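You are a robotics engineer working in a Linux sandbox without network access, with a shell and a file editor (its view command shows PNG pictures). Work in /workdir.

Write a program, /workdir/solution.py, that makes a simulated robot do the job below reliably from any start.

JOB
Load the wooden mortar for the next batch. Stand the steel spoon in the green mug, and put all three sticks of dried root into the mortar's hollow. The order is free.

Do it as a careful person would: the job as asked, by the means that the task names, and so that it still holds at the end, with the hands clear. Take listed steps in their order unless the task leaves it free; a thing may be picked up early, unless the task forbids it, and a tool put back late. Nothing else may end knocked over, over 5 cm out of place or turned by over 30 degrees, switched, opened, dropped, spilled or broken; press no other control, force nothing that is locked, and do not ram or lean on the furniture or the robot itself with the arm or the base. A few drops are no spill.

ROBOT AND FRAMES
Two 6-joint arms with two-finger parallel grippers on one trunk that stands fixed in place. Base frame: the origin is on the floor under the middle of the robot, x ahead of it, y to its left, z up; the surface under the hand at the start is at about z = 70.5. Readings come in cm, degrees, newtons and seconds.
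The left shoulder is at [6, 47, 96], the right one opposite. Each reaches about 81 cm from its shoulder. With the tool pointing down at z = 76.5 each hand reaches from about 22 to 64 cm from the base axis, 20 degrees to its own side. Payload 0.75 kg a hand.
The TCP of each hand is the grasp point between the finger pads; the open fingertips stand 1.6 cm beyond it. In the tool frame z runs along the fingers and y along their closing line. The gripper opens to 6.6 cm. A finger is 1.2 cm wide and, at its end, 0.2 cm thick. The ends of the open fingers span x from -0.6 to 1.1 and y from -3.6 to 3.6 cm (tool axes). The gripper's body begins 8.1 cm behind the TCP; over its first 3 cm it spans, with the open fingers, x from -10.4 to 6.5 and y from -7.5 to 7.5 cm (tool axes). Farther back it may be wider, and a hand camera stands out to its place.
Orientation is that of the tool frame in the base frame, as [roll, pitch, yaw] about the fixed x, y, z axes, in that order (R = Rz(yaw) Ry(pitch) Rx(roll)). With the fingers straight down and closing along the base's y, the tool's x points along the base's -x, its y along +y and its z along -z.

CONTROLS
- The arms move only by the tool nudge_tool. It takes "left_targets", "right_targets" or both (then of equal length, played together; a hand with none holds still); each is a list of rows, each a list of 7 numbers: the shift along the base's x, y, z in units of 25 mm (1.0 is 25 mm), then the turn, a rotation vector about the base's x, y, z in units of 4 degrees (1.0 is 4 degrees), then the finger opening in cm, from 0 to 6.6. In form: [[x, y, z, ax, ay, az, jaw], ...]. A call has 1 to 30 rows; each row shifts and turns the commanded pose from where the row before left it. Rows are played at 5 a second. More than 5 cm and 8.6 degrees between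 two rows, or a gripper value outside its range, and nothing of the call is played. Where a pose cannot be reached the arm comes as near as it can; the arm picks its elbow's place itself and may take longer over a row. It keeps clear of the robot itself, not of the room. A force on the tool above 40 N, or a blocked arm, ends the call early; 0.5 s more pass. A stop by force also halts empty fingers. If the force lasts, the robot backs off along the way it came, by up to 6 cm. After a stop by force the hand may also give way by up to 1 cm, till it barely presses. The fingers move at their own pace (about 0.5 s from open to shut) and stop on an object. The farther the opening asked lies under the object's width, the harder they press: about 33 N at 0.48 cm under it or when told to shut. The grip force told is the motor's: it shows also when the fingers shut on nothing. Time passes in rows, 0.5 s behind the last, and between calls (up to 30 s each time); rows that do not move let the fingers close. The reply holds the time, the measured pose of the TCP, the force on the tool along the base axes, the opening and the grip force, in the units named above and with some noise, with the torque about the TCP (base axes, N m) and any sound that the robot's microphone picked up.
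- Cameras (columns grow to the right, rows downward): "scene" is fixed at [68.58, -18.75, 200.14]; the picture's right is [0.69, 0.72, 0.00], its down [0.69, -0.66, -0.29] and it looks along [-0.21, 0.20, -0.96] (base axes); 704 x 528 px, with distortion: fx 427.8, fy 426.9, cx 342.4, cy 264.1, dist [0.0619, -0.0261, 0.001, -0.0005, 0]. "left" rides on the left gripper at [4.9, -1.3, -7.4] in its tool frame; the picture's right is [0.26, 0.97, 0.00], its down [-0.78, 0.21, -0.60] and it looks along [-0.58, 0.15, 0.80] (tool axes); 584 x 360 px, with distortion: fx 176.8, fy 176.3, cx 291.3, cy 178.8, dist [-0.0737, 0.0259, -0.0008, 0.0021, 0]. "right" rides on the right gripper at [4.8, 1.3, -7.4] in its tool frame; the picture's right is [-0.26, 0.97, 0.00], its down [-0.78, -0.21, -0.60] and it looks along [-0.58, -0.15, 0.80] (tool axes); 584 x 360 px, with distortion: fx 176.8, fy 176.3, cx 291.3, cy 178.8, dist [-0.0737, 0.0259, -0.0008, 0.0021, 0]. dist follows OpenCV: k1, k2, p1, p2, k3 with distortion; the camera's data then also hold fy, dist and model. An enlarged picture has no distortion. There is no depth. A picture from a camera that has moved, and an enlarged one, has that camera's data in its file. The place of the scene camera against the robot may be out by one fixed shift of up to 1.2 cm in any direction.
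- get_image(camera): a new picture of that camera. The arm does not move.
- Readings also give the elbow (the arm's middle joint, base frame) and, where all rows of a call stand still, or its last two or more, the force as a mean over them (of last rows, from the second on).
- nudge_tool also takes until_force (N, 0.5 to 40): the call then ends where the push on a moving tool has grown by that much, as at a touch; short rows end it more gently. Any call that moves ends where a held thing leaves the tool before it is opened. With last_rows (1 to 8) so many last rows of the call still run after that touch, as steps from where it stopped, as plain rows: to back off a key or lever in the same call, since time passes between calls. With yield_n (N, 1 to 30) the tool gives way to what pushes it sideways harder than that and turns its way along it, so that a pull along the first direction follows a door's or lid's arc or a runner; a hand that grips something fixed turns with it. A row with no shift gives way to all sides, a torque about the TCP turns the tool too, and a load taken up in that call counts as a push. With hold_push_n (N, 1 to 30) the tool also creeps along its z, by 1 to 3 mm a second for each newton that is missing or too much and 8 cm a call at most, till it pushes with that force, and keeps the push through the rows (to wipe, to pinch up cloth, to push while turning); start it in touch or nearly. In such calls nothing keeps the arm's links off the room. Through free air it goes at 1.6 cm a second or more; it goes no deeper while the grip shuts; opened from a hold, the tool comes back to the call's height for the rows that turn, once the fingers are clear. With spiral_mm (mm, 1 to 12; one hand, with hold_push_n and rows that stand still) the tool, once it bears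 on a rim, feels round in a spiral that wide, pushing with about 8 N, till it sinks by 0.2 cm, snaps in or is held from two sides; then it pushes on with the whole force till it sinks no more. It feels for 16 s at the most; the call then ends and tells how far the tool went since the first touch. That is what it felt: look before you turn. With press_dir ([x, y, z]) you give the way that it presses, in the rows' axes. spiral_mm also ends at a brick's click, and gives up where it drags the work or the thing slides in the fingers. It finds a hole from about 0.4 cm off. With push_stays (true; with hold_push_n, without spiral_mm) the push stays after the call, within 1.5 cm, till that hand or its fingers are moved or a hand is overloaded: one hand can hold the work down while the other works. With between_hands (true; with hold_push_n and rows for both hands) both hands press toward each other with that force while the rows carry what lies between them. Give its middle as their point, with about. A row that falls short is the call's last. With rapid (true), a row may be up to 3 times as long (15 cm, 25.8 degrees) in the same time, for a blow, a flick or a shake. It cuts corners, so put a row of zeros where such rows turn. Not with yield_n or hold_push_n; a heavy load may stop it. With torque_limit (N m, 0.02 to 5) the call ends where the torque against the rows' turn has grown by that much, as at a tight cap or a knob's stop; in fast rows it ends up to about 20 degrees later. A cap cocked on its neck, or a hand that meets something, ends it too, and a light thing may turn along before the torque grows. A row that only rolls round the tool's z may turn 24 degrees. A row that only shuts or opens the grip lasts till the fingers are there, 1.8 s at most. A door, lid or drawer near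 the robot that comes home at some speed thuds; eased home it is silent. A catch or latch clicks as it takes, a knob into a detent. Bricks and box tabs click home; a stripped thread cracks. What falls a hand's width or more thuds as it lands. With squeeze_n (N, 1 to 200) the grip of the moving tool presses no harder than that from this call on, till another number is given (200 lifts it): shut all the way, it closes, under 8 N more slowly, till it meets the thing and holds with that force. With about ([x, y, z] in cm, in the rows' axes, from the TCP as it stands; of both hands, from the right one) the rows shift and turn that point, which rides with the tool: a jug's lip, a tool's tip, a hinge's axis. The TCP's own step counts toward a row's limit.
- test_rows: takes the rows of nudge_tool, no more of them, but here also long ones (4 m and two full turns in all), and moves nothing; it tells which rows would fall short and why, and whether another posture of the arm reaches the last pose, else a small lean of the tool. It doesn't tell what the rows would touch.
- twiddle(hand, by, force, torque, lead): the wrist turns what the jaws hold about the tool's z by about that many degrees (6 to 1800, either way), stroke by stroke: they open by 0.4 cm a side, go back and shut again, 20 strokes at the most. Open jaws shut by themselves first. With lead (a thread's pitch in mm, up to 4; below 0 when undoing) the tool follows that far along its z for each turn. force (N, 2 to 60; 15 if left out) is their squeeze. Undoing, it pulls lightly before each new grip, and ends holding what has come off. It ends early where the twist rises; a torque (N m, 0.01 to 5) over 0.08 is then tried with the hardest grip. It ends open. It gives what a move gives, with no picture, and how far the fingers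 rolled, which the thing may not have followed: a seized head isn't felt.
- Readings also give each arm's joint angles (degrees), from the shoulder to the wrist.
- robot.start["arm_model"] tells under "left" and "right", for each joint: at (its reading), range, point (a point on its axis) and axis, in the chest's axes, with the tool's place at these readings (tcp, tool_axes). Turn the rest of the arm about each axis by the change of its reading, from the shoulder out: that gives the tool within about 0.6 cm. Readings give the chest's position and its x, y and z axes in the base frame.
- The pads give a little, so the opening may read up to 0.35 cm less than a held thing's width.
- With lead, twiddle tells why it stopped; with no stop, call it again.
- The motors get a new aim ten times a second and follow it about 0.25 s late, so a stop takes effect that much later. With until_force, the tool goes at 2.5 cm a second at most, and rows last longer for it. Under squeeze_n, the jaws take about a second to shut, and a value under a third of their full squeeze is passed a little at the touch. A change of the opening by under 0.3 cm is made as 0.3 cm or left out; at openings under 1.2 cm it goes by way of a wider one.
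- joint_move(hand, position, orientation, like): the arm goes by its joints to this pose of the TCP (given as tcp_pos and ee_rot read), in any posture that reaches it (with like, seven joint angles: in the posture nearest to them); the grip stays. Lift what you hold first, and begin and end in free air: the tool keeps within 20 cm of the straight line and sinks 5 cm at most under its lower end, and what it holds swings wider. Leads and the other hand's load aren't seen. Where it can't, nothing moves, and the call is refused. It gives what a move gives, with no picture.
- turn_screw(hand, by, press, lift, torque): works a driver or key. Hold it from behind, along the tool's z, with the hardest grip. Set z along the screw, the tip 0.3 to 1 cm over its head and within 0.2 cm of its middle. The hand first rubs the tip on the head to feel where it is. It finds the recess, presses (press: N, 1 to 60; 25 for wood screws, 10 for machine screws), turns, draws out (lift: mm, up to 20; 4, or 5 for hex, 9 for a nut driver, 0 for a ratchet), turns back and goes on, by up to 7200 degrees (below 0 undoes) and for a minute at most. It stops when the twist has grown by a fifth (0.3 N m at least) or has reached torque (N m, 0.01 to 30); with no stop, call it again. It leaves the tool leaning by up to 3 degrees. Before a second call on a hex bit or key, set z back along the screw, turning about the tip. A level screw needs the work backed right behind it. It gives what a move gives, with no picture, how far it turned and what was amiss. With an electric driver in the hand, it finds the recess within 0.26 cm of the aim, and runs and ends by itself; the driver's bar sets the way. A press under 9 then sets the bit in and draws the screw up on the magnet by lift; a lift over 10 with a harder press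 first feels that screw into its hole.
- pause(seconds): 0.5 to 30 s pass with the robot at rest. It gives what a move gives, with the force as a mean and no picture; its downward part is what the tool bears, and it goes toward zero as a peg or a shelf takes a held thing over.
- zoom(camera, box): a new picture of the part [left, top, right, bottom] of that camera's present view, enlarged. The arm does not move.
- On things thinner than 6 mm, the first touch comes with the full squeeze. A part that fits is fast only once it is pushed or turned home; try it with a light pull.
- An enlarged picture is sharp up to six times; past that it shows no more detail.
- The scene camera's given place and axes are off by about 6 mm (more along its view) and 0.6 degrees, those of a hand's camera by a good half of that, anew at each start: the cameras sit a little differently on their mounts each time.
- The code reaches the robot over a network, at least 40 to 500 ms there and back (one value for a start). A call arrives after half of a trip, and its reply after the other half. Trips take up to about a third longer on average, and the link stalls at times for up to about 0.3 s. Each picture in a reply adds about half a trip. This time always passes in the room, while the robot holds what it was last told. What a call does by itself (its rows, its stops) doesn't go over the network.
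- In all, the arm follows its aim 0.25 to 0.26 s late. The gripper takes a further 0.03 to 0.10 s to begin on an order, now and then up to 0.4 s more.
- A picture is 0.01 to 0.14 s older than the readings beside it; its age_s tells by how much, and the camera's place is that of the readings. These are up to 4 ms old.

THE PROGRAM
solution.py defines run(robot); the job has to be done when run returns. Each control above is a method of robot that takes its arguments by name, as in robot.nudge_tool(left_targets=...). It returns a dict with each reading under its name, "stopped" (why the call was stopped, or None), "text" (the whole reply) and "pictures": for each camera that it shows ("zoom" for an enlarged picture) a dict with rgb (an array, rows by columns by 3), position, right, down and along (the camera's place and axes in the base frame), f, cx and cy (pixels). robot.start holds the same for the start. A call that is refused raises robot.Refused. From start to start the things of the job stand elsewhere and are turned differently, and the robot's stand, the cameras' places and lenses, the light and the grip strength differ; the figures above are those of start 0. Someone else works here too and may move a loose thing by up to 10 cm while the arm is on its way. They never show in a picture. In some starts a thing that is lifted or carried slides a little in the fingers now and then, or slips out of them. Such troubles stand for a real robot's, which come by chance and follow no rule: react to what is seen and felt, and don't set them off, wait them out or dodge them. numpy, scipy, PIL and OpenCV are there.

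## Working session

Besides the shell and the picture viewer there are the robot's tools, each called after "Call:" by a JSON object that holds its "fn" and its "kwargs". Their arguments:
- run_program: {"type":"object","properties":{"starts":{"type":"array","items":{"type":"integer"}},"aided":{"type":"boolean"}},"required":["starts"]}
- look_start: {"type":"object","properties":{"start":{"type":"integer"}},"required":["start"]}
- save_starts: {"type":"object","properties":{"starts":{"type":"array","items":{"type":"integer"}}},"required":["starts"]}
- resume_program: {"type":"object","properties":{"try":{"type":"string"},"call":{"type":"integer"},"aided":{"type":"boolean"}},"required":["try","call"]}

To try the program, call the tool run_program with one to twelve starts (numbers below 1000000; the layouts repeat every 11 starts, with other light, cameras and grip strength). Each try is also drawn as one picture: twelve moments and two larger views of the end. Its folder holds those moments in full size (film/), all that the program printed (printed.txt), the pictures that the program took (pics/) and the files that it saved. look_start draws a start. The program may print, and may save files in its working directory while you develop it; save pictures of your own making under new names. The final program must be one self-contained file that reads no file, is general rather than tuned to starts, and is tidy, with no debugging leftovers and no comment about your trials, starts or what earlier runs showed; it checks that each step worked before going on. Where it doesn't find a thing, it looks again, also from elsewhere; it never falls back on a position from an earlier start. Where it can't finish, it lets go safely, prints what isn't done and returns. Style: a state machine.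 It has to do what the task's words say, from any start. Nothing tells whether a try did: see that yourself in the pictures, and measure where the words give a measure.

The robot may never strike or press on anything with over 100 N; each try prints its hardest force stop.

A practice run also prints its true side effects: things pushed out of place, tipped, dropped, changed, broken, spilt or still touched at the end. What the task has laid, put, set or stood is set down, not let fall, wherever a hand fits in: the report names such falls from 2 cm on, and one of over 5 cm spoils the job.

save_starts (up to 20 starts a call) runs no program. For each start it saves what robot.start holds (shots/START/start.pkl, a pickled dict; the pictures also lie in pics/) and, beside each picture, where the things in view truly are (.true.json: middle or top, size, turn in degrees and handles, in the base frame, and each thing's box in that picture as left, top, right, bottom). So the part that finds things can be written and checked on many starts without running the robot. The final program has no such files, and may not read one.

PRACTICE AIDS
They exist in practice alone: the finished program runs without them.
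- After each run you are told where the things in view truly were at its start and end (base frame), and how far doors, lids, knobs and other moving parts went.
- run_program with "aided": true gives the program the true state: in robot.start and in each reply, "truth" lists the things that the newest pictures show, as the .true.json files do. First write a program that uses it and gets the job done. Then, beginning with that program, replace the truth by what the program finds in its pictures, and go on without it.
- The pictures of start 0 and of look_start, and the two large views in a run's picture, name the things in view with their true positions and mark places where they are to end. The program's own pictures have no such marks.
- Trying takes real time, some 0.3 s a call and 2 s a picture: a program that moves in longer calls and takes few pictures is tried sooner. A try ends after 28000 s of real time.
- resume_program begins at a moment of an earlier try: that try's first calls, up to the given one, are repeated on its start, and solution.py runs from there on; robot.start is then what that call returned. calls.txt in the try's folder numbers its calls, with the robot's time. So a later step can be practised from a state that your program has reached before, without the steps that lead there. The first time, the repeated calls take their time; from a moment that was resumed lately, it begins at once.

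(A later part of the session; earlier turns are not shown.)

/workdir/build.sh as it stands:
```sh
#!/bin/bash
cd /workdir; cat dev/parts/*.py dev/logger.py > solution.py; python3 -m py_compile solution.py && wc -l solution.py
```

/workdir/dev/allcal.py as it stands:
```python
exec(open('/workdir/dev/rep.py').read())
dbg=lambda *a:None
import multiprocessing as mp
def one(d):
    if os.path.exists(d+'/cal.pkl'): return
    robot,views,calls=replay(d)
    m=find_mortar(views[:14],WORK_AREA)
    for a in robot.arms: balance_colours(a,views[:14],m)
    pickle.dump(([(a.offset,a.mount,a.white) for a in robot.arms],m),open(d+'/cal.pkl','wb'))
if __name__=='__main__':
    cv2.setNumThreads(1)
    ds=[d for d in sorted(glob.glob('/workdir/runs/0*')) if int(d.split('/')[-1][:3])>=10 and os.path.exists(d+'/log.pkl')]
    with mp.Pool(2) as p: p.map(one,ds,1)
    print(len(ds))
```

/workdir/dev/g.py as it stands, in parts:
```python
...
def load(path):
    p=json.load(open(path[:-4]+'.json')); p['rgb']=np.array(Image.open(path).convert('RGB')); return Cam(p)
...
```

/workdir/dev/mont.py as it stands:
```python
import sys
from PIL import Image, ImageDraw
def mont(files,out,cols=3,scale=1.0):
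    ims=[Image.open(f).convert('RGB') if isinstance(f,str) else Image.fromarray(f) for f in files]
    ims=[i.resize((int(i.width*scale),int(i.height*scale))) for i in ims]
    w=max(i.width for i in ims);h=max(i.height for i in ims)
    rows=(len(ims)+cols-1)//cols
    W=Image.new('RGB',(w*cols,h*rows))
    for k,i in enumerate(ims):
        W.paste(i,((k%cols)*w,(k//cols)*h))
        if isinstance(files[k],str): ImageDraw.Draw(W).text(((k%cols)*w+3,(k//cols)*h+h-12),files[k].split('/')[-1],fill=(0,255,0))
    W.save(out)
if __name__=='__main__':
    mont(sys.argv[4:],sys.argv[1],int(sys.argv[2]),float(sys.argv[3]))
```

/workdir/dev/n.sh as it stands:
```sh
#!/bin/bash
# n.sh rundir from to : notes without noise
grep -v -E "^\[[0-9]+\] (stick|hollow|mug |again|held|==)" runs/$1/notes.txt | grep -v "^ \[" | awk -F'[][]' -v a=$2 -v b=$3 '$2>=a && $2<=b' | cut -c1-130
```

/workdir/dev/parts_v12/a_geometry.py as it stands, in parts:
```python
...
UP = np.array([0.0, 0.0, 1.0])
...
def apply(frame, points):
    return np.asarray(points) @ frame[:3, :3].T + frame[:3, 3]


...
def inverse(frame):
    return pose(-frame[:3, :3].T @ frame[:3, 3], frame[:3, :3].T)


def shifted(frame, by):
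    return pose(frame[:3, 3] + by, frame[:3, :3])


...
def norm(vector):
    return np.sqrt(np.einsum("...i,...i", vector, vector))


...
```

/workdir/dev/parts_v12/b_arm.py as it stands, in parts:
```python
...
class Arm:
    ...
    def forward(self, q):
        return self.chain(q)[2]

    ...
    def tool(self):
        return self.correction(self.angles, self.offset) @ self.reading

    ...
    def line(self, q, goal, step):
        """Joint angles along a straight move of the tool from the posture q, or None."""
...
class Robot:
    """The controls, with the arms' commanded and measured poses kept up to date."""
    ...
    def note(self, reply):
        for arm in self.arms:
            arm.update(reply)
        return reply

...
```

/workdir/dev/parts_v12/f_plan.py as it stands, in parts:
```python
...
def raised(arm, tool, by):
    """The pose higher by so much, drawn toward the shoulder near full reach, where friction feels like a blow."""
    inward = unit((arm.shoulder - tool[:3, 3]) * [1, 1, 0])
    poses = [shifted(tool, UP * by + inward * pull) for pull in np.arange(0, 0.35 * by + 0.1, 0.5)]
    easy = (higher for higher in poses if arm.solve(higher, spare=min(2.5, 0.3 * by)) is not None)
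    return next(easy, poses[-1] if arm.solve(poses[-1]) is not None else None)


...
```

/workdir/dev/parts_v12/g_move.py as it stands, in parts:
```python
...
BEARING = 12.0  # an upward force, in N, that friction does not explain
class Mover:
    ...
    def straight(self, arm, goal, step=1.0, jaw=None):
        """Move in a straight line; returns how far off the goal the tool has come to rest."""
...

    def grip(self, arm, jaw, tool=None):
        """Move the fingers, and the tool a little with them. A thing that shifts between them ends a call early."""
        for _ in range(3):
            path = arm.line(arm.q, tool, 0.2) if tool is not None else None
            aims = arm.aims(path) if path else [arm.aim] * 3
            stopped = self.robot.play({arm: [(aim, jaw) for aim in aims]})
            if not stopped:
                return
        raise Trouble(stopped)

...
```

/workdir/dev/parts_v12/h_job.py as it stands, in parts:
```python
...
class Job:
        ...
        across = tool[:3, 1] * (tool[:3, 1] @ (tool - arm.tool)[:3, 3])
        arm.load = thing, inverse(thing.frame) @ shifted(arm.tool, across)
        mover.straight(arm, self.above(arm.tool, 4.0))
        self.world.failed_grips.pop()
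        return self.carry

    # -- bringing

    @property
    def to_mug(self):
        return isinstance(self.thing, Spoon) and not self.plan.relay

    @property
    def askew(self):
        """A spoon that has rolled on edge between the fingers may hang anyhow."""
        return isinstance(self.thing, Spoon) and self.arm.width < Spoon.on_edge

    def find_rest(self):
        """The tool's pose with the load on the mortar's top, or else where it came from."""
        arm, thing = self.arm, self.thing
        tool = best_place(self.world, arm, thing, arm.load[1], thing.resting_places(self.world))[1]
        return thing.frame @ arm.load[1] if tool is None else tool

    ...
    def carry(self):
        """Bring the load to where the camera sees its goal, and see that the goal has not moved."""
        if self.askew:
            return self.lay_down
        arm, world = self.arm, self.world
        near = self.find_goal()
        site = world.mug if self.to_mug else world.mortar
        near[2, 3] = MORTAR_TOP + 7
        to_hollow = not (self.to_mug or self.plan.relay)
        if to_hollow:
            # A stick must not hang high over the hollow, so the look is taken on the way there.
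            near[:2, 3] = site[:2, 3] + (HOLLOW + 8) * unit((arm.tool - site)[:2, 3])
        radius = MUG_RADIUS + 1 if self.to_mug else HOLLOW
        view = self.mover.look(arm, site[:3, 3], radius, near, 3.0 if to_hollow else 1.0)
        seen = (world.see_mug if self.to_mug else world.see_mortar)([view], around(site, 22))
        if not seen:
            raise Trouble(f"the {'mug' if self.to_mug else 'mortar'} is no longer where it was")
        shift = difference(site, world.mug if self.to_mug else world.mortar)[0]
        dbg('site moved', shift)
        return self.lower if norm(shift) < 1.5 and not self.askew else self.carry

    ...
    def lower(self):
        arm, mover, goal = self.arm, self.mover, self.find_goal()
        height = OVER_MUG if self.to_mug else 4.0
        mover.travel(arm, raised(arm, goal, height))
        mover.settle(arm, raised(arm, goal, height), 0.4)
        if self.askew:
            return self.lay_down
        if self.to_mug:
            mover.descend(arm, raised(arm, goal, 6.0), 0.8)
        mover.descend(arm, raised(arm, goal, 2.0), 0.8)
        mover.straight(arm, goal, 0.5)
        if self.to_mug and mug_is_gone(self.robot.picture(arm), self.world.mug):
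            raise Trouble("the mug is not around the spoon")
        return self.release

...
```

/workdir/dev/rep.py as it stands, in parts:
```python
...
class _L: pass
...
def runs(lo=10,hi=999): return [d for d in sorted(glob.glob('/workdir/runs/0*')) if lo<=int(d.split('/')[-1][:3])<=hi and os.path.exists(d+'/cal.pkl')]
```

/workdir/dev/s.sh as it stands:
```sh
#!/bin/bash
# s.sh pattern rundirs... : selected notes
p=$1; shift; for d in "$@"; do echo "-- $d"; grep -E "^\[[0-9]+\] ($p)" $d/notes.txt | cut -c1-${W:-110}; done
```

View /workdir/v/a.png

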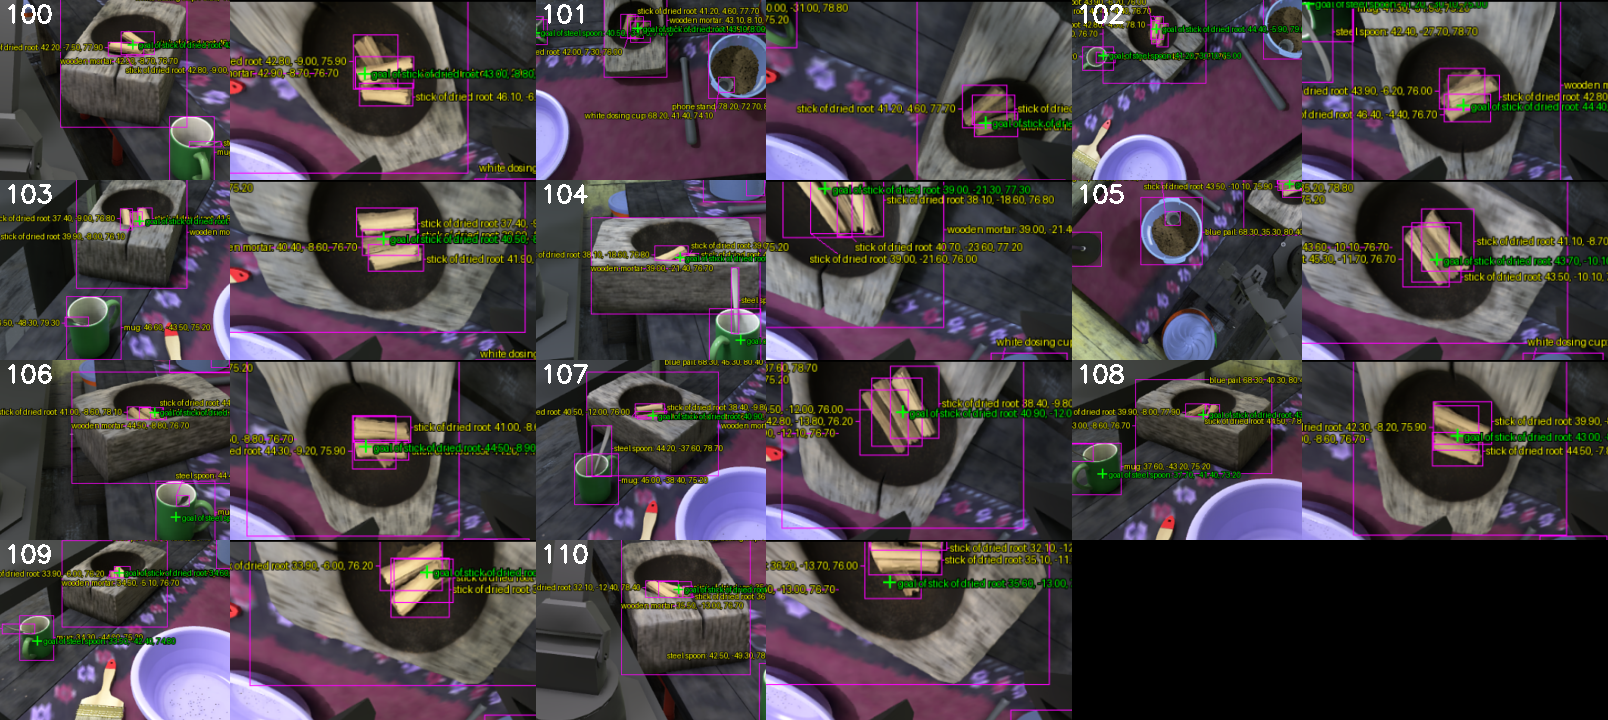

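```bash
cd /workdir && export OMP_NUM_THREADS=1; python3 dev/allcal.py >/dev/null 2>&1; cat > dev/t43.py <<'EOF'
# how far do sticks sink after release
exec(open('/workdir/dev/rep.py').read())
dbg=lambda *a:None
out=[]
for d in runs(20,99):
    calls=pickle.load(open(d+'/log.pkl','rb')); l=_L(); l.start=calls[0][2]; robot=Robot(l)
    cal,m=pickle.load(open(d+'/cal.pkl','rb'))
    for a,(o,mo,w) in zip(robot.arms,cal): a.offset=o
    held={}; known={}; pend=None; k=0
    for n,(name,kw,r) in enumerate(calls[1:],1):
        before={a:(a.tool,a.width,a.force) for a in robot.arms}
        if 'left_tcp_pos' in r: robot.note(r)
        S=[t for t in r.get('truth') or [] if 'stick' in t['name']]
        if S: last=S
        if pend and S:
            p,F,wd=pend; t=min(S,key=lambda t:norm((np.array(t['centre'])-p)*[1,1,0.5])); k+=1
            out.append((p[2]-t['centre'][2],d[-11:],n,k,p-m[:3,3]*[1,1,0],np.array(t['centre'])-m[:3,3]*[1,1,0],F[2],wd)); pend=None
        if name!='nudge_tool': continue
        for a in robot.arms:
            rows=kw.get(a.name+'_targets')
            if not rows: continue
            if rows[0][6]==0 and before[a][1]>a.width+0.5 and a.width>1.5:
                t=min(last,key=lambda t:norm(np.array(t['centre'])-a.tool[:3,3])); held[a]=apply(inverse(a.tool),t['centre'])
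            elif a in held and (rows[0][6]>0 or a.width<1):
                p=apply(before[a][0],held.pop(a))
                if a.width>1 and norm((p-m[:3,3])[:2])<8: pend=p,before[a][2],before[a][1]
print(len(out),np.percentile([o[0] for o in out],[0,10,50,90,97,100]))
for k in(1,2,3): print(k,np.percentile([o[0] for o in out if o[3]==k],[0,10,50,90,100]))
for o in sorted(out,key=lambda o:-o[0])[:14]: print('%.2f'%o[0],*o[1:])
EOF
python3 dev/t43.py
```

```text
126 [-0.1   0.08  0.61  1.63  2.12  2.76]
1 [-0.1   0.07  0.25  0.85  1.77]
2 [-0.06  0.06  0.85  1.92  2.76]
3 [0.19 0.28 1.02 1.5  2.33]
2.76 020_start80 86 2 [-1.02  0.94 78.86] [-1.01  0.35 76.1 ] 2.2 2.94
2.33 020_start81 107 3 [ 3.67  1.26 79.13] [ 2.88  0.78 76.8 ] 5.3 2.81
2.21 025_start69 119 2 [-1.44  1.72 78.21] [-0.69  0.65 76.  ] 5.1 2.64
2.17 025_start65 116 2 [-1.15  2.27 78.27] [-0.41 -0.13 76.1 ] 4.8 2.8
2.11 025_start69 139 3 [-3.52 -2.65 78.91] [-2.69 -1.55 76.8 ] 4.9 2.55
2.01 021_start78 184 2 [ 0.35  0.16 79.91] [-0.5   1.47 77.9 ] 14.5 2.51
1.95 021_start82 118 2 [-0.95  1.15 78.15] [-1.49  2.38 76.2 ] 9.4 2.99
1.89 020_start82 118 2 [-1.17  1.   78.19] [-1.68  2.18 76.3 ] 10.6 2.99
1.83 022_start75 151 3 [-2.59  0.95 79.23] [-2.83 -0.49 77.4 ] 5.7 2.97
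1.80 025_start71 232 2 [ 1.69 -0.48 78.3 ] [ 1.87 -1.42 76.5 ] 15.2 2.92
1.80 022_start79 168 2 [-0.29  0.5  78.2 ] [ 0.81  1.33 76.4 ] 9.1 3.15
1.77 022_start75 95 1 [-1.24  1.64 78.17] [-0.93  1.01 76.4 ] 6.9 2.94
1.74 026_start89 134 2 [ 0.27  0.21 79.74] [-0.44  1.   78.  ] 15.0 2.52
1.52 026_start90 81 1 [-0.41  0.36 78.12] [ 0.34  1.32 76.6 ] 5.4 2.95
```

```bash
cd /workdir && python3 - <<'EOF'
def sub(f,*pairs):
    p='dev/parts/'+f; s=open(p).read()
    for a,b in pairs:
        assert s.count(a)==1,(f,a,s.count(a)); s=s.replace(a,b)
    open(p,'w').write(s)
sub('g_move.py',
('''    def grip(self, arm, jaw, tool=None):
''','''    def seat(self, arm):
        """Go a little farther down, until the load bears on what is under it."""
        for _ in range(3):
            if arm.force[2] > BEARING or self.straight(arm, shifted(arm.tool, -0.5 * UP)) > 0.4:
                break

    def grip(self, arm, jaw, tool=None):
'''))
sub('h_job.py',
('''    @property
    def askew(self):
''','''    @property
    def to_hollow(self):
        return isinstance(self.thing, Stick) and not self.plan.relay

    @property
    def askew(self):
'''),
('''        to_hollow = not (self.to_mug or self.plan.relay)
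        if to_hollow:
''','''        if self.to_hollow:
'''),
("3.0 if to_hollow else 1.0","3.0 if self.to_hollow else 1.0"),
('''        mover.straight(arm, goal, 0.5)
        if self.to_mug and''','''        mover.straight(arm, goal, 0.5)
        if self.to_hollow:
            mover.seat(arm)
        if self.to_mug and'''))
EOF
./build.sh
```

```text
1734 solution.py
```

Call:
{"fn": "run_program", "kwargs": {"starts": [77,78,80,81,82,103,69,65], "aided": true}}

```text
start 77: the program ran to its end; ended at 418 s after 227 calls; force stops 0; side effects: none; picture: runs/028_start77/film.png
truly, at the start (base frame, cm): steel spoon middle [42.7, -24.2, 83.8], turned -102.0 degrees; mug middle [40.3, -49.7, 75.2], turned -86.0 degrees; phone stand middle [77.0, 61.4, 89.5], turned 22.0 degrees; stick of dried root middle [28.7, 18.5, 71.6], turned -77.0 degrees; wooden mortar middle [35.5, -13.0, 76.7], turned -102.0 degrees; stick of dried root middle [42.0, 19.0, 71.7], turned -90.0 degrees; stick of dried root middle [38.3, 44.4, 71.6], turned -150.0 degrees
truly, at the end (base frame, cm): steel spoon middle [40.3, -50.6, 78.8], turned 88.0 degrees; mug middle [40.3, -49.7, 75.2], turned -86.0 degrees; phone stand middle [77.0, 61.4, 89.5], turned 22.0 degrees; stick of dried root middle [37.0, -15.2, 77.1], turned 39.0 degrees; wooden mortar middle [35.5, -13.0, 76.7], turned -102.0 degrees; stick of dried root middle [33.7, -11.2, 77.3], turned -131.0 degrees; stick of dried root middle [35.4, -12.7, 75.9], turned 44.0 degrees; blue pail middle [63.3, 40.3, 80.4], turned -90.0 degrees; white dosing cup middle [68.2, 36.4, 74.1], turned -90.0 degrees
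truly, parts that move: bristles of the flat brush turns from -45 (shut) to 45 (open) degrees: 1.3 at the start, 1.3 to 1.3 on the way, 1.3 at the end; upper pole of the phone stand slides from 0 (shut) to 200 (open) mm: -0 at the start, -0 to -0 on the way, -0 at the end; right leg of the small tripod turns from 0 (shut) to 40 (open) degrees: -0 at the start, -0 to -0 on the way, -0 at the end
grasp: stopped in row 5 (left hand): the held thing left the tool; the commanded pose is now the measured one
Done.

start 78: the program ran to its end; ended at 488 s after 294 calls; force stops 0; side effects: none; picture: runs/028_start78/film.png
truly, at the start (base frame, cm): steel spoon middle [43.3, -22.1, 83.8], turned -133.0 degrees; mug middle [38.7, -42.8, 75.2], turned -103.0 degrees; phone stand middle [83.9, 78.5, 89.5], turned -5.0 degrees; stick of dried root middle [37.6, 25.9, 71.6], turned 129.0 degrees; wooden mortar middle [42.9, -8.7, 76.7], turned -133.0 degrees; stick of dried root middle [47.3, 28.2, 71.7], turned 61.0 degrees; stick of dried root middle [39.3, 36.9, 71.6], turned -179.0 degrees
truly, at the end (base frame, cm): steel spoon middle [38.6, -43.6, 78.7], turned 81.0 degrees; mug middle [38.7, -42.8, 75.2], turned -103.0 degrees; phone stand middle [83.9, 78.5, 89.5], turned -5.0 degrees; stick of dried root middle [40.7, -7.7, 77.7], turned -60.0 degrees; wooden mortar middle [42.9, -8.7, 76.7], turned -133.0 degrees; stick of dried root middle [45.5, -8.7, 77.8], turned 105.0 degrees; stick of dried root middle [42.7, -8.8, 75.9], turned -129.0 degrees; blue pail middle [68.3, 45.3, 80.4], turned -90.0 degrees; white dosing cup middle [73.2, 41.4, 74.1], turned -90.0 degrees
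truly, parts that move: bristles of the flat brush turns from -45 (shut) to 45 (open) degrees: 1.3 at the start, 1.3 to 1.3 on the way, 1.3 at the end
grasp: stopped in row 4 (left hand): the held thing left the tool; the commanded pose is now the measured one
carry: stopped in row 9 (left hand): the held thing left the tool; the commanded pose is now the measured one
carry: stopped in row 8 (left hand): the held thing left the tool; the commanded pose is now the measured one
grasp: stopped in row 4 (left hand): the held thing left the tool; the commanded pose is now the measured one
Done.

start 80: the program ran to its end; ended at 280 s after 149 calls; force stops 0; side effects: none; picture: runs/028_start80/film.png
truly, at the start (base frame, cm): steel spoon middle [51.1, 5.6, 83.8], turned 16.0 degrees; mug middle [41.3, -31.9, 75.2], turned -87.0 degrees; phone stand middle [94.8, 66.8, 89.5], turned 39.0 degrees; stick of dried root middle [44.1, 26.3, 71.6], turned -70.0 degrees; wooden mortar middle [44.4, -6.0, 76.7], turned 16.0 degrees; stick of dried root middle [50.8, 19.5, 71.7], turned 85.0 degrees; stick of dried root middle [44.7, 40.5, 71.6], turned -96.0 degrees
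truly, at the end (base frame, cm): steel spoon middle [43.9, -30.4, 78.8], turned 178.0 degrees; mug middle [41.3, -31.9, 75.2], turned -87.0 degrees; phone stand middle [94.8, 66.8, 89.5], turned 39.0 degrees; stick of dried root middle [46.7, -4.7, 76.6], turned -39.0 degrees; wooden mortar middle [44.4, -6.0, 76.7], turned 16.0 degrees; stick of dried root middle [42.9, -4.6, 78.0], turned 133.0 degrees; stick of dried root middle [44.0, -6.5, 76.0], turned 147.0 degrees; blue pail middle [73.3, 40.3, 80.4], turned -90.0 degrees
truly, parts that move: bristles of the flat brush turns from -45 (shut) to 45 (open) degrees: 1.3 at the start, 1.3 to 1.3 on the way, 1.3 at the end; right leg of the small tripod turns from 0 (shut) to 40 (open) degrees: -0 at the start, -0 to -0 on the way, -0 at the end
lower: the left arm cannot move on in a straight line
lower: the left arm cannot move on in a straight line
Done.

start 81: the program ran to its end; ended at 383 s after 223 calls; force stops 1, the hardest at 40 N; side effects: root is still touched; picture: runs/028_start81/film.png
truly, at the start (base frame, cm): steel spoon middle [51.3, -16.4, 83.8], turned -80.0 degrees; mug middle [46.6, -43.5, 75.2], turned 62.0 degrees; phone stand middle [81.0, 73.0, 89.5], turned -10.0 degrees; stick of dried root middle [38.8, 26.5, 71.6], turned 29.0 degrees; wooden mortar middle [40.4, -8.6, 76.7], turned -80.0 degrees; stick of dried root middle [47.0, 24.0, 71.7], turned -90.0 degrees; stick of dried root middle [43.3, 42.1, 71.6], turned 104.0 degrees
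truly, at the end (base frame, cm): steel spoon middle [46.6, -47.6, 78.8], turned 103.0 degrees; mug middle [46.6, -43.5, 75.2], turned 62.0 degrees; phone stand middle [81.0, 73.0, 89.5], turned -10.0 degrees; stick of dried root middle [40.1, -8.3, 81.2], turned 131.0 degrees; wooden mortar middle [40.4, -8.6, 76.7], turned -80.0 degrees; stick of dried root middle [47.0, 24.0, 71.7], turned -90.0 degrees; stick of dried root middle [40.0, -8.6, 76.0], turned 50.0 degrees
truly, parts that move: bristles of the flat brush turns from -45 (shut) to 45 (open) degrees: 1.3 at the start, 1.3 to 1.3 on the way, 1.3 at the end
carry: stopped in row 4 (left hand): the held thing left the tool; the commanded pose is now the measured one
lower: the left arm cannot move on in a straight line
lower: the left arm cannot move on in a straight line
lower: the left arm cannot move on in a straight line
lower: the left arm cannot move on in a straight line
lower: the left arm finds no free way
lower: the left arm cannot move on in a straight line
carry: the left arm finds no free way
put_back: the left arm finds no free way
put_back: the left arm finds no free way
put_back: the left arm finds no free way
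put_back: the left arm finds no free way
put_back: the left arm finds no free way
put_back: the left arm finds no free way
put_back: the left arm finds no free way
put_back: the left arm finds no free way
put_back: the left arm finds no free way
put_back: the left arm finds no free way
Not done: only 1 of the sticks are in the hollow

start 82: the program ran to its end; ended at 646 s after 322 calls; force stops 1, the hardest at 40 N; side effects: spoon on the floor; spoon was dropped, not set down; picture: runs/028_start82/film.png
truly, at the start (base frame, cm): steel spoon middle [49.8, -13.6, 83.8], turned -8.0 degrees; mug middle [44.9, -51.3, 75.2], turned -141.0 degrees; phone stand middle [83.3, 66.4, 89.5], turned -21.0 degrees; stick of dried root middle [39.1, 14.6, 71.6], turned -53.0 degrees; wooden mortar middle [39.0, -21.4, 76.7], turned -9.0 degrees; stick of dried root middle [50.3, 14.1, 71.7], turned 89.0 degrees; stick of dried root middle [46.5, 27.3, 71.6], turned 70.0 degrees
truly, at the end (base frame, cm): steel spoon middle [16.9, -35.7, 0.9], turned 73.0 degrees; mug middle [44.9, -51.3, 75.2], turned -141.0 degrees; phone stand middle [83.3, 66.4, 89.5], turned -21.0 degrees; stick of dried root middle [37.2, -18.8, 77.0], turned 41.0 degrees; wooden mortar middle [39.0, -21.4, 76.7], turned -9.0 degrees; stick of dried root middle [40.3, -23.8, 76.7], turned 37.0 degrees; stick of dried root middle [38.7, -21.2, 75.9], turned 41.0 degrees; blue pail middle [68.3, 35.3, 80.4], turned -90.0 degrees
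truly, parts that move: bristles of the flat brush turns from -45 (shut) to 45 (open) degrees: 1.3 at the start, 1.3 to 1.3 on the way, 1.3 at the end; upper pole of the phone stand slides from 0 (shut) to 200 (open) mm: -0 at the start, -0 to -0 on the way, -0 at the end; tilting head of the phone stand turns from -40 (shut) to 60 (open) degrees: 0 at the start, 0 to 0 on the way, 0 at the end; sprung jaw of the phone stand slides from 0 (shut) to 25 (open) mm: -0 at the start, -0 to -0 on the way, -0 at the end; right leg of the small tripod turns from 0 (shut) to 40 (open) degrees: -0 at the start, -0 to -0 on the way, -0 at the end; left leg of the small tripod turns from 0 (shut) to 40 (open) degrees: 0 at the start, 0 to 0 on the way, 0 at the end
approach: the spoon is no longer where it was
approach: the spoon is no longer where it was
grasp: stopped in row 5 (right hand): the held thing left the tool; the commanded pose is now the measured one
Not done: the spoon does not stand in the mug

start 103: the program ran to its end; ended at 254 s after 130 calls; force stops 0; side effects: none; picture: runs/028_start103/film.png
truly, at the start (base frame, cm): steel spoon middle [51.3, -16.4, 83.8], turned -80.0 degrees; mug middle [46.6, -43.5, 75.2], turned 62.0 degrees; phone stand middle [81.0, 73.0, 89.5], turned -10.0 degrees; stick of dried root middle [38.8, 26.5, 71.6], turned 29.0 degrees; wooden mortar middle [40.4, -8.6, 76.7], turned -80.0 degrees; stick of dried root middle [47.1, 24.0, 71.7], turned -90.0 degrees; stick of dried root middle [43.3, 42.1, 71.6], turned 104.0 degrees
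truly, at the end (base frame, cm): steel spoon middle [46.6, -48.2, 79.2], turned 99.0 degrees; mug middle [46.6, -43.5, 75.2], turned 62.0 degrees; phone stand middle [81.0, 73.0, 89.5], turned -10.0 degrees; stick of dried root middle [37.9, -9.8, 76.9], turned 124.0 degrees; wooden mortar middle [40.4, -8.6, 76.7], turned -80.0 degrees; stick of dried root middle [41.9, -5.8, 76.9], turned -52.0 degrees; stick of dried root middle [40.0, -8.5, 76.0], turned 123.0 degrees; blue pail middle [68.3, 45.3, 80.4], turned -90.0 degrees; white dosing cup middle [73.2, 41.4, 74.1], turned -90.0 degrees
truly, parts that move: bristles of the flat brush turns from -45 (shut) to 45 (open) degrees: 1.3 at the start, 1.3 to 1.3 on the way, 1.3 at the end
Done.

start 69: the program ran to its end; ended at 621 s after 290 calls; force stops 0; side effects: none; picture: runs/028_start69/film.png
truly, at the start (base frame, cm): steel spoon middle [51.1, 5.6, 83.8], turned 16.0 degrees; mug middle [41.3, -31.9, 75.2], turned -87.0 degrees; phone stand middle [94.8, 66.8, 89.5], turned 39.0 degrees; stick of dried root middle [44.1, 26.3, 71.6], turned -70.0 degrees; wooden mortar middle [44.4, -6.0, 76.7], turned 16.0 degrees; stick of dried root middle [50.8, 19.5, 71.7], turned 85.0 degrees; stick of dried root middle [44.7, 40.5, 71.6], turned -96.0 degrees
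truly, at the end (base frame, cm): steel spoon middle [43.9, -30.1, 78.8], turned 179.0 degrees; mug middle [41.3, -31.9, 75.2], turned -87.0 degrees; phone stand middle [94.8, 66.8, 89.5], turned 39.0 degrees; stick of dried root middle [43.8, -5.6, 77.9], turned -46.0 degrees; wooden mortar middle [44.4, -6.0, 76.7], turned 16.0 degrees; stick of dried root middle [45.7, -2.9, 78.0], turned 148.0 degrees; stick of dried root middle [44.6, -6.6, 76.0], turned 46.0 degrees; blue pail middle [73.3, 40.3, 80.4], turned -90.0 degrees
truly, parts that move: bristles of the flat brush turns from -45 (shut) to 45 (open) degrees: 1.3 at the start, 1.3 to 1.3 on the way, 1.3 at the end; right leg of the small tripod turns from 0 (shut) to 40 (open) degrees: -0 at the start, -0 to -0 on the way, -0 at the end; left leg of the small tripod turns from 0 (shut) to 40 (open) degrees: 0 at the start, 0 to 0 on the way, 0 at the end
carry: stopped in row 12 (right hand): the held thing left the tool; the commanded pose is now the measured one
grasp: stopped in row 5 (left hand): the held thing left the tool; the commanded pose is now the measured one
lower: the left arm cannot move on in a straight line
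lower: the left arm cannot move on in a straight line
carry: stopped in row 8 (left hand): the held thing left the tool; the commanded pose is now the measured one
Done.

start 65: the program ran to its end; ended at 251 s after 130 calls; force stops 0; side effects: none; picture: runs/028_start65/film.png
truly, at the start (base frame, cm): steel spoon middle [44.2, -14.2, 83.8], turned -88.0 degrees; mug middle [34.3, -44.0, 75.2], turned -65.0 degrees; phone stand middle [88.2, 56.9, 89.5], turned -143.0 degrees; stick of dried root middle [30.0, 23.2, 71.6], turned 63.0 degrees; wooden mortar middle [34.5, -5.1, 76.7], turned -88.0 degrees; stick of dried root middle [44.1, 25.0, 71.7], turned -75.0 degrees; stick of dried root middle [38.6, 33.3, 71.6], turned 1.0 degrees
truly, at the end (base frame, cm): steel spoon middle [33.6, -45.1, 78.8], turned 89.0 degrees; mug middle [34.3, -44.0, 75.2], turned -65.0 degrees; phone stand middle [88.2, 56.9, 89.5], turned -143.0 degrees; stick of dried root middle [33.1, -3.5, 77.9], turned -35.0 degrees; wooden mortar middle [34.5, -5.1, 76.7], turned -88.0 degrees; stick of dried root middle [34.2, -6.4, 76.3], turned -36.0 degrees; stick of dried root middle [35.5, -3.8, 76.1], turned -33.0 degrees; blue pail middle [63.3, 45.3, 80.4], turned -90.0 degrees; white dosing cup middle [68.2, 41.4, 74.1], turned -90.0 degrees
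truly, parts that move: bristles of the flat brush turns from -45 (shut) to 45 (open) degrees: 1.3 at the start, 1.3 to 1.3 on the way, 1.3 at the end
Done.
```

```bash
cd /workdir && grep -n "TROUBLE" runs/028_start81/notes.txt | cut -c1-80 | head -9;  dev/n.sh 028_start81 140 230 | grep -v "viewpoint\|site moved" | cut -c1-112 | head -75
```

```text
74:[56] TROUBLE stopped in row 4 (left hand): the held thing left the tool; the 
118:[97] TROUBLE the left arm cannot move on in a straight line
133:[105] TROUBLE the left arm cannot move on in a straight line
149:[114] TROUBLE the left arm cannot move on in a straight line
199:[159] TROUBLE the left arm cannot move on in a straight line
292:[206] TROUBLE the left arm finds no free way
305:[212] TROUBLE the left arm cannot move on in a straight line
310:[213] TROUBLE the left arm finds no free way
313:[214] TROUBLE the left arm finds no free way
[143] leaning [0.52 0.48 0.52 0.52]
[143] plan stick of root [45.47  5.56 84.15] left False 1.8866375162361986 [ 0.45 -0.33 -0.83] None
[144] travel right [ 0.03 -0.07 -0.57] [-0.77 -0.8  -0.69] 6.55
[145] travel left [-0.1  -0.05  0.77] [-0.25  0.05 -0.96] 6.55
[146] seen [ 0.2 -0.   0. ] [0. 0. 0.]
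[147] travel left [ 0.29 -0.27  0.43] [-0.1  -0.15  0.34] 6.55
[148] seen [ 0.6 -0.6  0. ] [0. 0. 0.]
[149] straight left [-0.01 -0.04 -0.01] [-0.01  0.16 -0.25] F [-12.5  16.3   1.3] 5.98
[150] straight left [-0.05 -0.04 -0.27] [-0.21  0.08 -0.14] F [ 1.9 -2.8  5.9] 5.98
[151] width 2.66 [ 0.3 -1.8  5.7] [-0.07  0.02 -0.25]
[152] straight left [0.03 0.06 0.95] [-0.61 -0.95  0.  ] F [-1.7  2.2 -9.8] 2.66
[152] goal False [ 41.72 -10.94  77.4 ] [ 0.28 -0.49 -0.83]
[153] travel left [-0.14  0.08 -0.52] [0.96 0.56 0.02] 2.66
[154] goal False [ 42.2  -11.27  77.4 ] [ 0.28 -0.49 -0.83]
[155] travel left [ 0.1  -0.2  -0.13] [-0.49  0.34  0.23] 2.63
[156] straight left [-0.08  0.09 -0.21] [ 0.36  0.45 -0.17] F [-5.3  5.5  4. ] 2.63
[157] straight left [-0.03  0.01 -0.11] [ 0.56  0.09 -0.09] F [ 3.2 -8.4  4.1] 2.63
[158] straight left [ 0.06 -0.11 -0.06] [-0.22 -0.22 -0.05] F [-3.6  8.7  6.4] 2.63
[159] straight left [-0.03  0.04 -0.34] [ 0. -0.  0.] F [-13.8  23.7  11.9] 2.59
[159] TROUBLE the left arm cannot move on in a straight line
[161] straight left [0.08 0.09 1.94] [-1.64 -0.96  0.29] F [-1.5  2.2 -9. ] 2.59
[161] goal False [ 42.2  -11.27  77.4 ] [ 0.28 -0.49 -0.83]
[162] travel left [-0.34 -0.   -0.22] [0.29 0.51 0.06] 2.59
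[163] goal True [31.2  -2.82 85.39] [ 0.09 -0.55 -0.83]
[164] travel left [ 0.31 -0.2  -0.76] [ 0.81  0.2  -0.2 ] 2.59
[165] straight left [ 0.12  0.03 -0.42] [0.33 0.05 0.17] F [-8.8 14.5 -0.4] 2.59
[166] straight left [-0.05  0.    0.03] [-0.07 -0.01 -0.14] F [-8.2 15.2  1.8] 2.59
[167] straight left [-0.08  0.15 -0.26] [-0.18  0.13 -0.26] F [ 2.7 -2.2  5.9] 2.59
[168] straight left [ 0.01  0.02 -0.11] [ 0.28 -0.28  0.16] F [ 0.1 -3.   6.6] 2.59
[170] straight left [-0.11  0.15  0.44] [-0.2  -0.02  0.11] F [  9.1 -14.2  -4.9] 4.0
[171] straight left [-0.06 -0.01  0.06] [-0.1  -0.1  -0.07] F [ 0.1  1.6 -8.8] 6.59
[171] plan stick of root [30.72 -0.01 84.25] right False 0.6682411062463387 [ 0.  0. -1.] None
[172] travel left [ 0.26  0.21 -0.82] [ 0.33 -0.74  0.61] 6.59
[173] travel right [0.03 0.54 0.55] [-0.07  1.85  0.31] 6.55
[174] seen [-0.4  1.2 -0.1] [ 0.28 -0.27  0.82]
[175] travel right [ 0.19 -0.01 -0.23] [-0.4   0.07  0.05] 6.55
[176] seen [-0. -0.  0.] [0. 0. 0.]
[177] straight right [-0.08 -0.05  0.18] [ 0.03 -0.04 -0.31] F [3.1 5.6 6.6] 5.98
[178] straight right [ 0.26 -0.15  0.09] [ 0.02  0.07 -0.26] F [2.5 4.1 5.5] 5.98
[179] width 3.06 [2.8 3.1 7. ] [ 0.21 -0.12  0.16]
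[180] straight right [ 0.15 -0.08  0.71] [ 0.84 -0.67  0.1 ] F [-0.8 -1.7 -9.3] 3.06
[180] goal False [41.35 -9.54 76.61] [-0. -0. -1.]
[181] travel right [-0.17 -0.09 -0.31] [ 0.65  0.13 -0.39] 2.99
[182] goal False [40.37 -8.08 76.61] [-0. -0. -1.]
[183] travel right [ 0.13  0.07 -0.5 ] [-0.31 -0.03  0.32] 2.99
[184] goal False [40.29 -8.04 76.61] [-0. -0. -1.]
[185] travel right [ 0.13  0.07 -0.21] [-0.32  0.04 -0.05] 2.99
[186] straight right [0.06 0.06 0.09] [ 0.23 -0.4  -0.03] F [ -9.6 -10.    4. ] 2.99
[187] straight right [ 0.06  0.07 -0.1 ] [-0.29  0.07  0.01] F [ 0.6 -0.1  5.7] 2.99
[188] straight right [-0.03 -0.01 -0.18] [-0.07  0.07  0.01] F [-2.1 -2.3  9.1] 2.95
[189] straight right [-0.05 -0.03 -0.48] [-0.15  0.13 -0.1 ] F [ 1.1  1.6 15.3] 2.95
[191] straight right [-0.01 -0.    0.9 ] [ 0.5  -0.19  0.24] F [ 0.3 -0.2 -8.9] 4.36
[192] straight right [ 0.04 -0.16 -0.03] [-0.09 -0.12  0.19] F [-1.7 -1.7 -9.3] 6.55
[193] travel right [-0.11 -0.11 -0.08] [-0.1   0.07  0.1 ] 6.55
[194] still laid 0.791466627314372
[194] plan stick of root [38.4  26.6  71.65] left False 1.6415841375967544 [-0.21 -0.11 -0.97] None
[195] travel right [-0.63 -0.31 -1.01] [-1.27 -0.62 -0.3 ] 6.55
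[196] travel left [ 0.22 -0.29  0.05] [-0.44 -0.34  0.4 ] 6.59
[197] seen [-0.  -0.2  0. ] [0. 0. 0.]
[198] travel left [ 0.11  0.4  -0.12] [-0.08  0.2  -0.15] 6.59
[199] seen [-0.   0.2  0. ] [0. 0. 4.]
[200] straight left [ 0.13 -0.16 -0.02] [ 0.07 -0.15  0.13] F [ 3.7 -2.7  5.2] 5.98
[201] straight left [ 0.19 -0.22 -0.07] [-0.06 -0.11  0.03] F [-10.8   5.8   6.3] 5.98
[202] width 2.84 [-3.3  2.2  6.5] [ 0.05 -0.16 -0.01]
[203] straight left [ 0.13 -0.04  0.21] [-0.14 -0.55 -0.07] F [  7.4  -5.  -10. ] 2.84
[203] goal False [38.82 -7.24 78.51] [ 0.16 -0.18 -0.97]
[205] travel left [-0.56  0.23  0.32] [ 1.2   0.25 -0.27] 2.77
[206] goal False [39.11 -6.86 78.51] [ 0.16 -0.18 -0.97]
[206] TROUBLE the left arm finds no free way
[208] straight left [ 0.06 -0.04  0.41] [-0.73 -0.46  0.23] F [-0.4  1.9 -8.1] 2.77
[208] goal False [39.11 -6.86 78.51] [ 0.16 -0.18 -0.97]
[209] travel left [-0.15 -0.   -0.36] [0.41 0.35 0.25] 2.77
[210] goal False [39.2  -7.06 78.51] [ 0.16 -0.18 -0.97]
[211] travel left [ 0.16 -0.48  0.35] [-0.91 -0.35 -0.77] 2.77
[212] straight left [ 0.01  0.16 -0.05] [ 0.12 -0.14  0.68] F [-12.3  21.8   1. ] 2.77
```

```bash
cd /workdir && W=125 dev/s.sh "plan spoon|TROUBLE|width|seen|again|spoon 83" runs/028_start82 | head -30; python3 - <<'EOF'
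import pickle,numpy as np
c=pickle.load(open(f'/workdir/runs/028_start82/log.pkl','rb')); last=None
for n,(name,kw,r) in enumerate(c):
    if r.get('stopped'): print(n,r['stopped'][:70])
    t=[(t['centre'],t['yaw'],t['tilt']) for t in r.get('truth') or [] if 'spoon' in t['name']]
    if t and t!=last: print(n,t); last=t
EOF
```

```text
-- runs/028_start82
[21] spoon 83.0 [0.63 0.7  0.59 0.42 0.39 0.42 0.32 0.29 0.31]
[21] plan spoon [ 49.57 -13.78  83.98] right False 1.183135270590349 [ 0.24  0.21 -0.95] None
[24] again [0.74 0.7  0.75 0.73]
[24] seen [0.11 0.4  0.02] [1.6  1.8  0.49]
[26] again [0.8  0.68 0.8  0.66]
[26] seen [ 0.05  0.05 -0.09] [-0.26  0.16 -0.01]
[30] width 0.17 [1.7 1.9 8.2] [ 0.   -0.06 -0.13]
[37] plan spoon [ 25.2  -18.58  85.33] right False 0.36619476177209676 [-0.09 -0.55 -0.83] None
[39] again [-0.05 -0.02 -0.05 -0.03]
[39] spoon 83.0 [0.4  0.39 0.39 0.38 0.34 0.4  0.39 0.36 0.36]
[39] TROUBLE the spoon is no longer where it was
[62] spoon 83.0 [0.41 0.41 0.39 0.27 0.33 0.23 0.33 0.29 0.31]
[62] plan spoon [ 59.01 -73.48  70.61] right False 3.579438639983789 [ 0.14 -0.04 -0.99] None
[66] again [0.14 0.26 0.21 0.2 ]
[66] TROUBLE the spoon is no longer where it was
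[93] spoon 83.0 [0.41 0.38 0.39 0.33 0.3  0.3  0.48 0.49 0.5 ]
[108] spoon 83.0 [0.31 0.33 0.34 0.25 0.2  0.22 0.37 0.37 0.38]
[111] seen [-0.  0.  0.] [0. 0. 0.]
[113] seen [-4.   8.2  0. ] [0. 0. 4.]
[116] seen [-0. -0.  0.] [0. 0. 0.]
[118] seen [-0. -0.  0.] [0. 0. 0.]
[121] width 2.92 [-10.2   0.7   7.6] [-0.17  0.1   0.11]
[135] seen [ 0.4   0.2  -0.62] [ 0.37 -0.23 -0.41]
[137] seen [-0. -0.  0.] [0. 0. 0.]
[140] width 3.06 [ 0.9  3.4 20.4] [ 0.45 -0.15 -0.35]
[158] seen [0.2 0.2 0. ] [0. 0. 0.]
[160] seen [ 0.  -0.2  0. ] [0. 0. 0.]
[164] width 2.99 [-13.3   7.9   4.6] [-0.07  0.06 -0.  ]
[177] seen [ 0.2   0.4  -0.71] [ 0.54  0.1  -0.87]
0 [([49.8, -13.6, 83.8], -8.0, 17)]
29 [([49.9, -13.0, 83.9], -9.0, 14)]
30 [([49.6, -13.7, 84.4], -19.0, 72)]
31 [([49.7, -13.8, 87.6], -20.0, 71)]
32 [([49.9, -13.6, 93.6], -20.0, 71)]
33 [([25.2, -17.7, 94.3], -109.0, 84)]
34 [([25.1, -18.2, 85.8], -109.0, 84)]
35 [([17.1, -35.7, 1.2], 75.0, 8)]
36 [([16.9, -35.7, 0.9], 73.0, 14)]
182 stopped in row 1 (right hand): the force on the tool passed its limit 
223 stopped in row 5 (right hand): the held thing left the tool; the comma
```

```bash
cd /workdir && export OMP_NUM_THREADS=1; python3 dev/allcal.py >/dev/null 2>&1; dev/n.sh 028_start81 205 216 | cut -c1-120; cat > dev/t44.py <<'EOF'
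exec(open('/workdir/dev/rep.py').read())
d='/workdir/runs/'+sys.argv[1]
calls=pickle.load(open(d+'/log.pkl','rb')); l=_L(); l.start=calls[0][2]; robot=Robot(l)
cal,m=pickle.load(open(d+'/cal.pkl','rb'))
for a,(o,mo,w) in zip(robot.arms,cal): a.offset=o
a=robot.left; print(a.low,a.high,a.upper+a.fore,a.hand)
for n in map(int,sys.argv[2:]):
    robot.note(calls[n][2]); T=a.tool
    print(n,T[:3,3],a.q,'spare %.2f'%(a.upper+a.fore-norm(T[:3,3]-T[:3,2]*a.hand-a.shoulder)),'fk',a.forward(a.q)[:3,3],[raised(a,T,b) is not None for b in(0,2,4,8,12)],[bool(raised(a,T,b) is not None and a.line(a.q,raised(a,T,b),2.0)) for b in(0,2,4,8,12)])
EOF
python3 dev/t44.py 028_start81 96 97 158 159 205 211 212 213
```

```text
[205] travel left [-0.56  0.23  0.32] [ 1.2   0.25 -0.27] 2.77
[206] site moved [ 0.96 -0.36  0.  ]
[206] goal False [39.11 -6.86 78.51] [ 0.16 -0.18 -0.97]
[206] TROUBLE the left arm finds no free way
[208] straight left [ 0.06 -0.04  0.41] [-0.73 -0.46  0.23] F [-0.4  1.9 -8.1] 2.77
[208] goal False [39.11 -6.86 78.51] [ 0.16 -0.18 -0.97]
[208] viewpoint 5.357087450597614 [36.43 10.97 92.89] [ 0.26  0.01 -0.97]
[209] travel left [-0.15 -0.   -0.36] [0.41 0.35 0.25] 2.77
[210] site moved [ 0.08 -0.2   0.  ]
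[210] goal False [39.2  -7.06 78.51] [ 0.16 -0.18 -0.97]
[211] travel left [ 0.16 -0.48  0.35] [-0.91 -0.35 -0.77] 2.77
[212] straight left [ 0.01  0.16 -0.05] [ 0.12 -0.14  0.68] F [-12.3  21.8   1. ] 2.77
[212] TROUBLE the left arm cannot move on in a straight line
[213] goal False [39.2  -7.06 78.51] [ 0.16 -0.18 -0.97]
[213] viewpoint 6.56866832561814 [36.1   4.8  93.09] [ 0.26  0.01 -0.97]
[213] TROUBLE the left arm finds no free way
[214] TROUBLE the left arm finds no free way
[215] TROUBLE the left arm finds no free way
[216] TROUBLE the left arm finds no free way
[-168.  -97.    9. -168.   14. -168.] [168.  63. 171. 168. 119. 168.] 60.5853180544005 19.971807629756498
96 [ 42.06 -10.83  78.52] [57.71 60.44 49.95  1.73 36.16 -3.  ] spare 3.44 fk [ 42.11 -10.81  78.51] [True, True, True, True, True] [True, True, True, True, True]
97 [ 42.2  -11.33  77.23] [57.71 62.94 47.65  2.53 35.56 -4.3 ] spare 3.05 fk [ 42.23 -11.29  77.22] [True, True, True, True, True] [True, True, True, True, True]
158 [ 42.18 -11.17  77.07] [57.71 62.44 49.25  2.23 33.96 -3.5 ] spare 3.33 fk [ 42.22 -11.13  77.03] [True, True, True, True, True] [True, True, True, True, True]
159 [ 42.21 -11.21  76.91] [57.71 62.64 49.05  2.23 33.86 -3.4 ] spare 3.27 fk [ 42.26 -11.18  76.95] [True, True, True, True, True] [True, True, True, True, True]
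205 [39.74  7.66 90.37] [  53.91   29.44   79.15  -13.47   62.36 -118.9 ] spare 10.33 fk [39.76  7.68 90.37] [True, True, True, True, True] [True, True, True, True, True]
211 [39.04 -6.58 82.17] [  59.31   59.54   39.05   -3.37   68.76 -167.2 ] spare 1.76 fk [39.05 -6.55 82.14] [True, True, True, True, True] [True, True, True, True, True]
212 [39.18 -7.22 82.56] [  59.31   60.44   36.55   -2.67   69.16 -168.7 ] spare 1.46 fk [39.2  -7.24 82.6 ] [False, False, False, False, False] [False, False, False, False, False]
213 [39.17 -7.23 82.54] [  59.31   60.54   36.55   -2.67   69.16 -168.7 ] spare 1.46 fk [39.19 -7.22 82.49] [False, False, False, False, False] [False, False, False, False, False]
```

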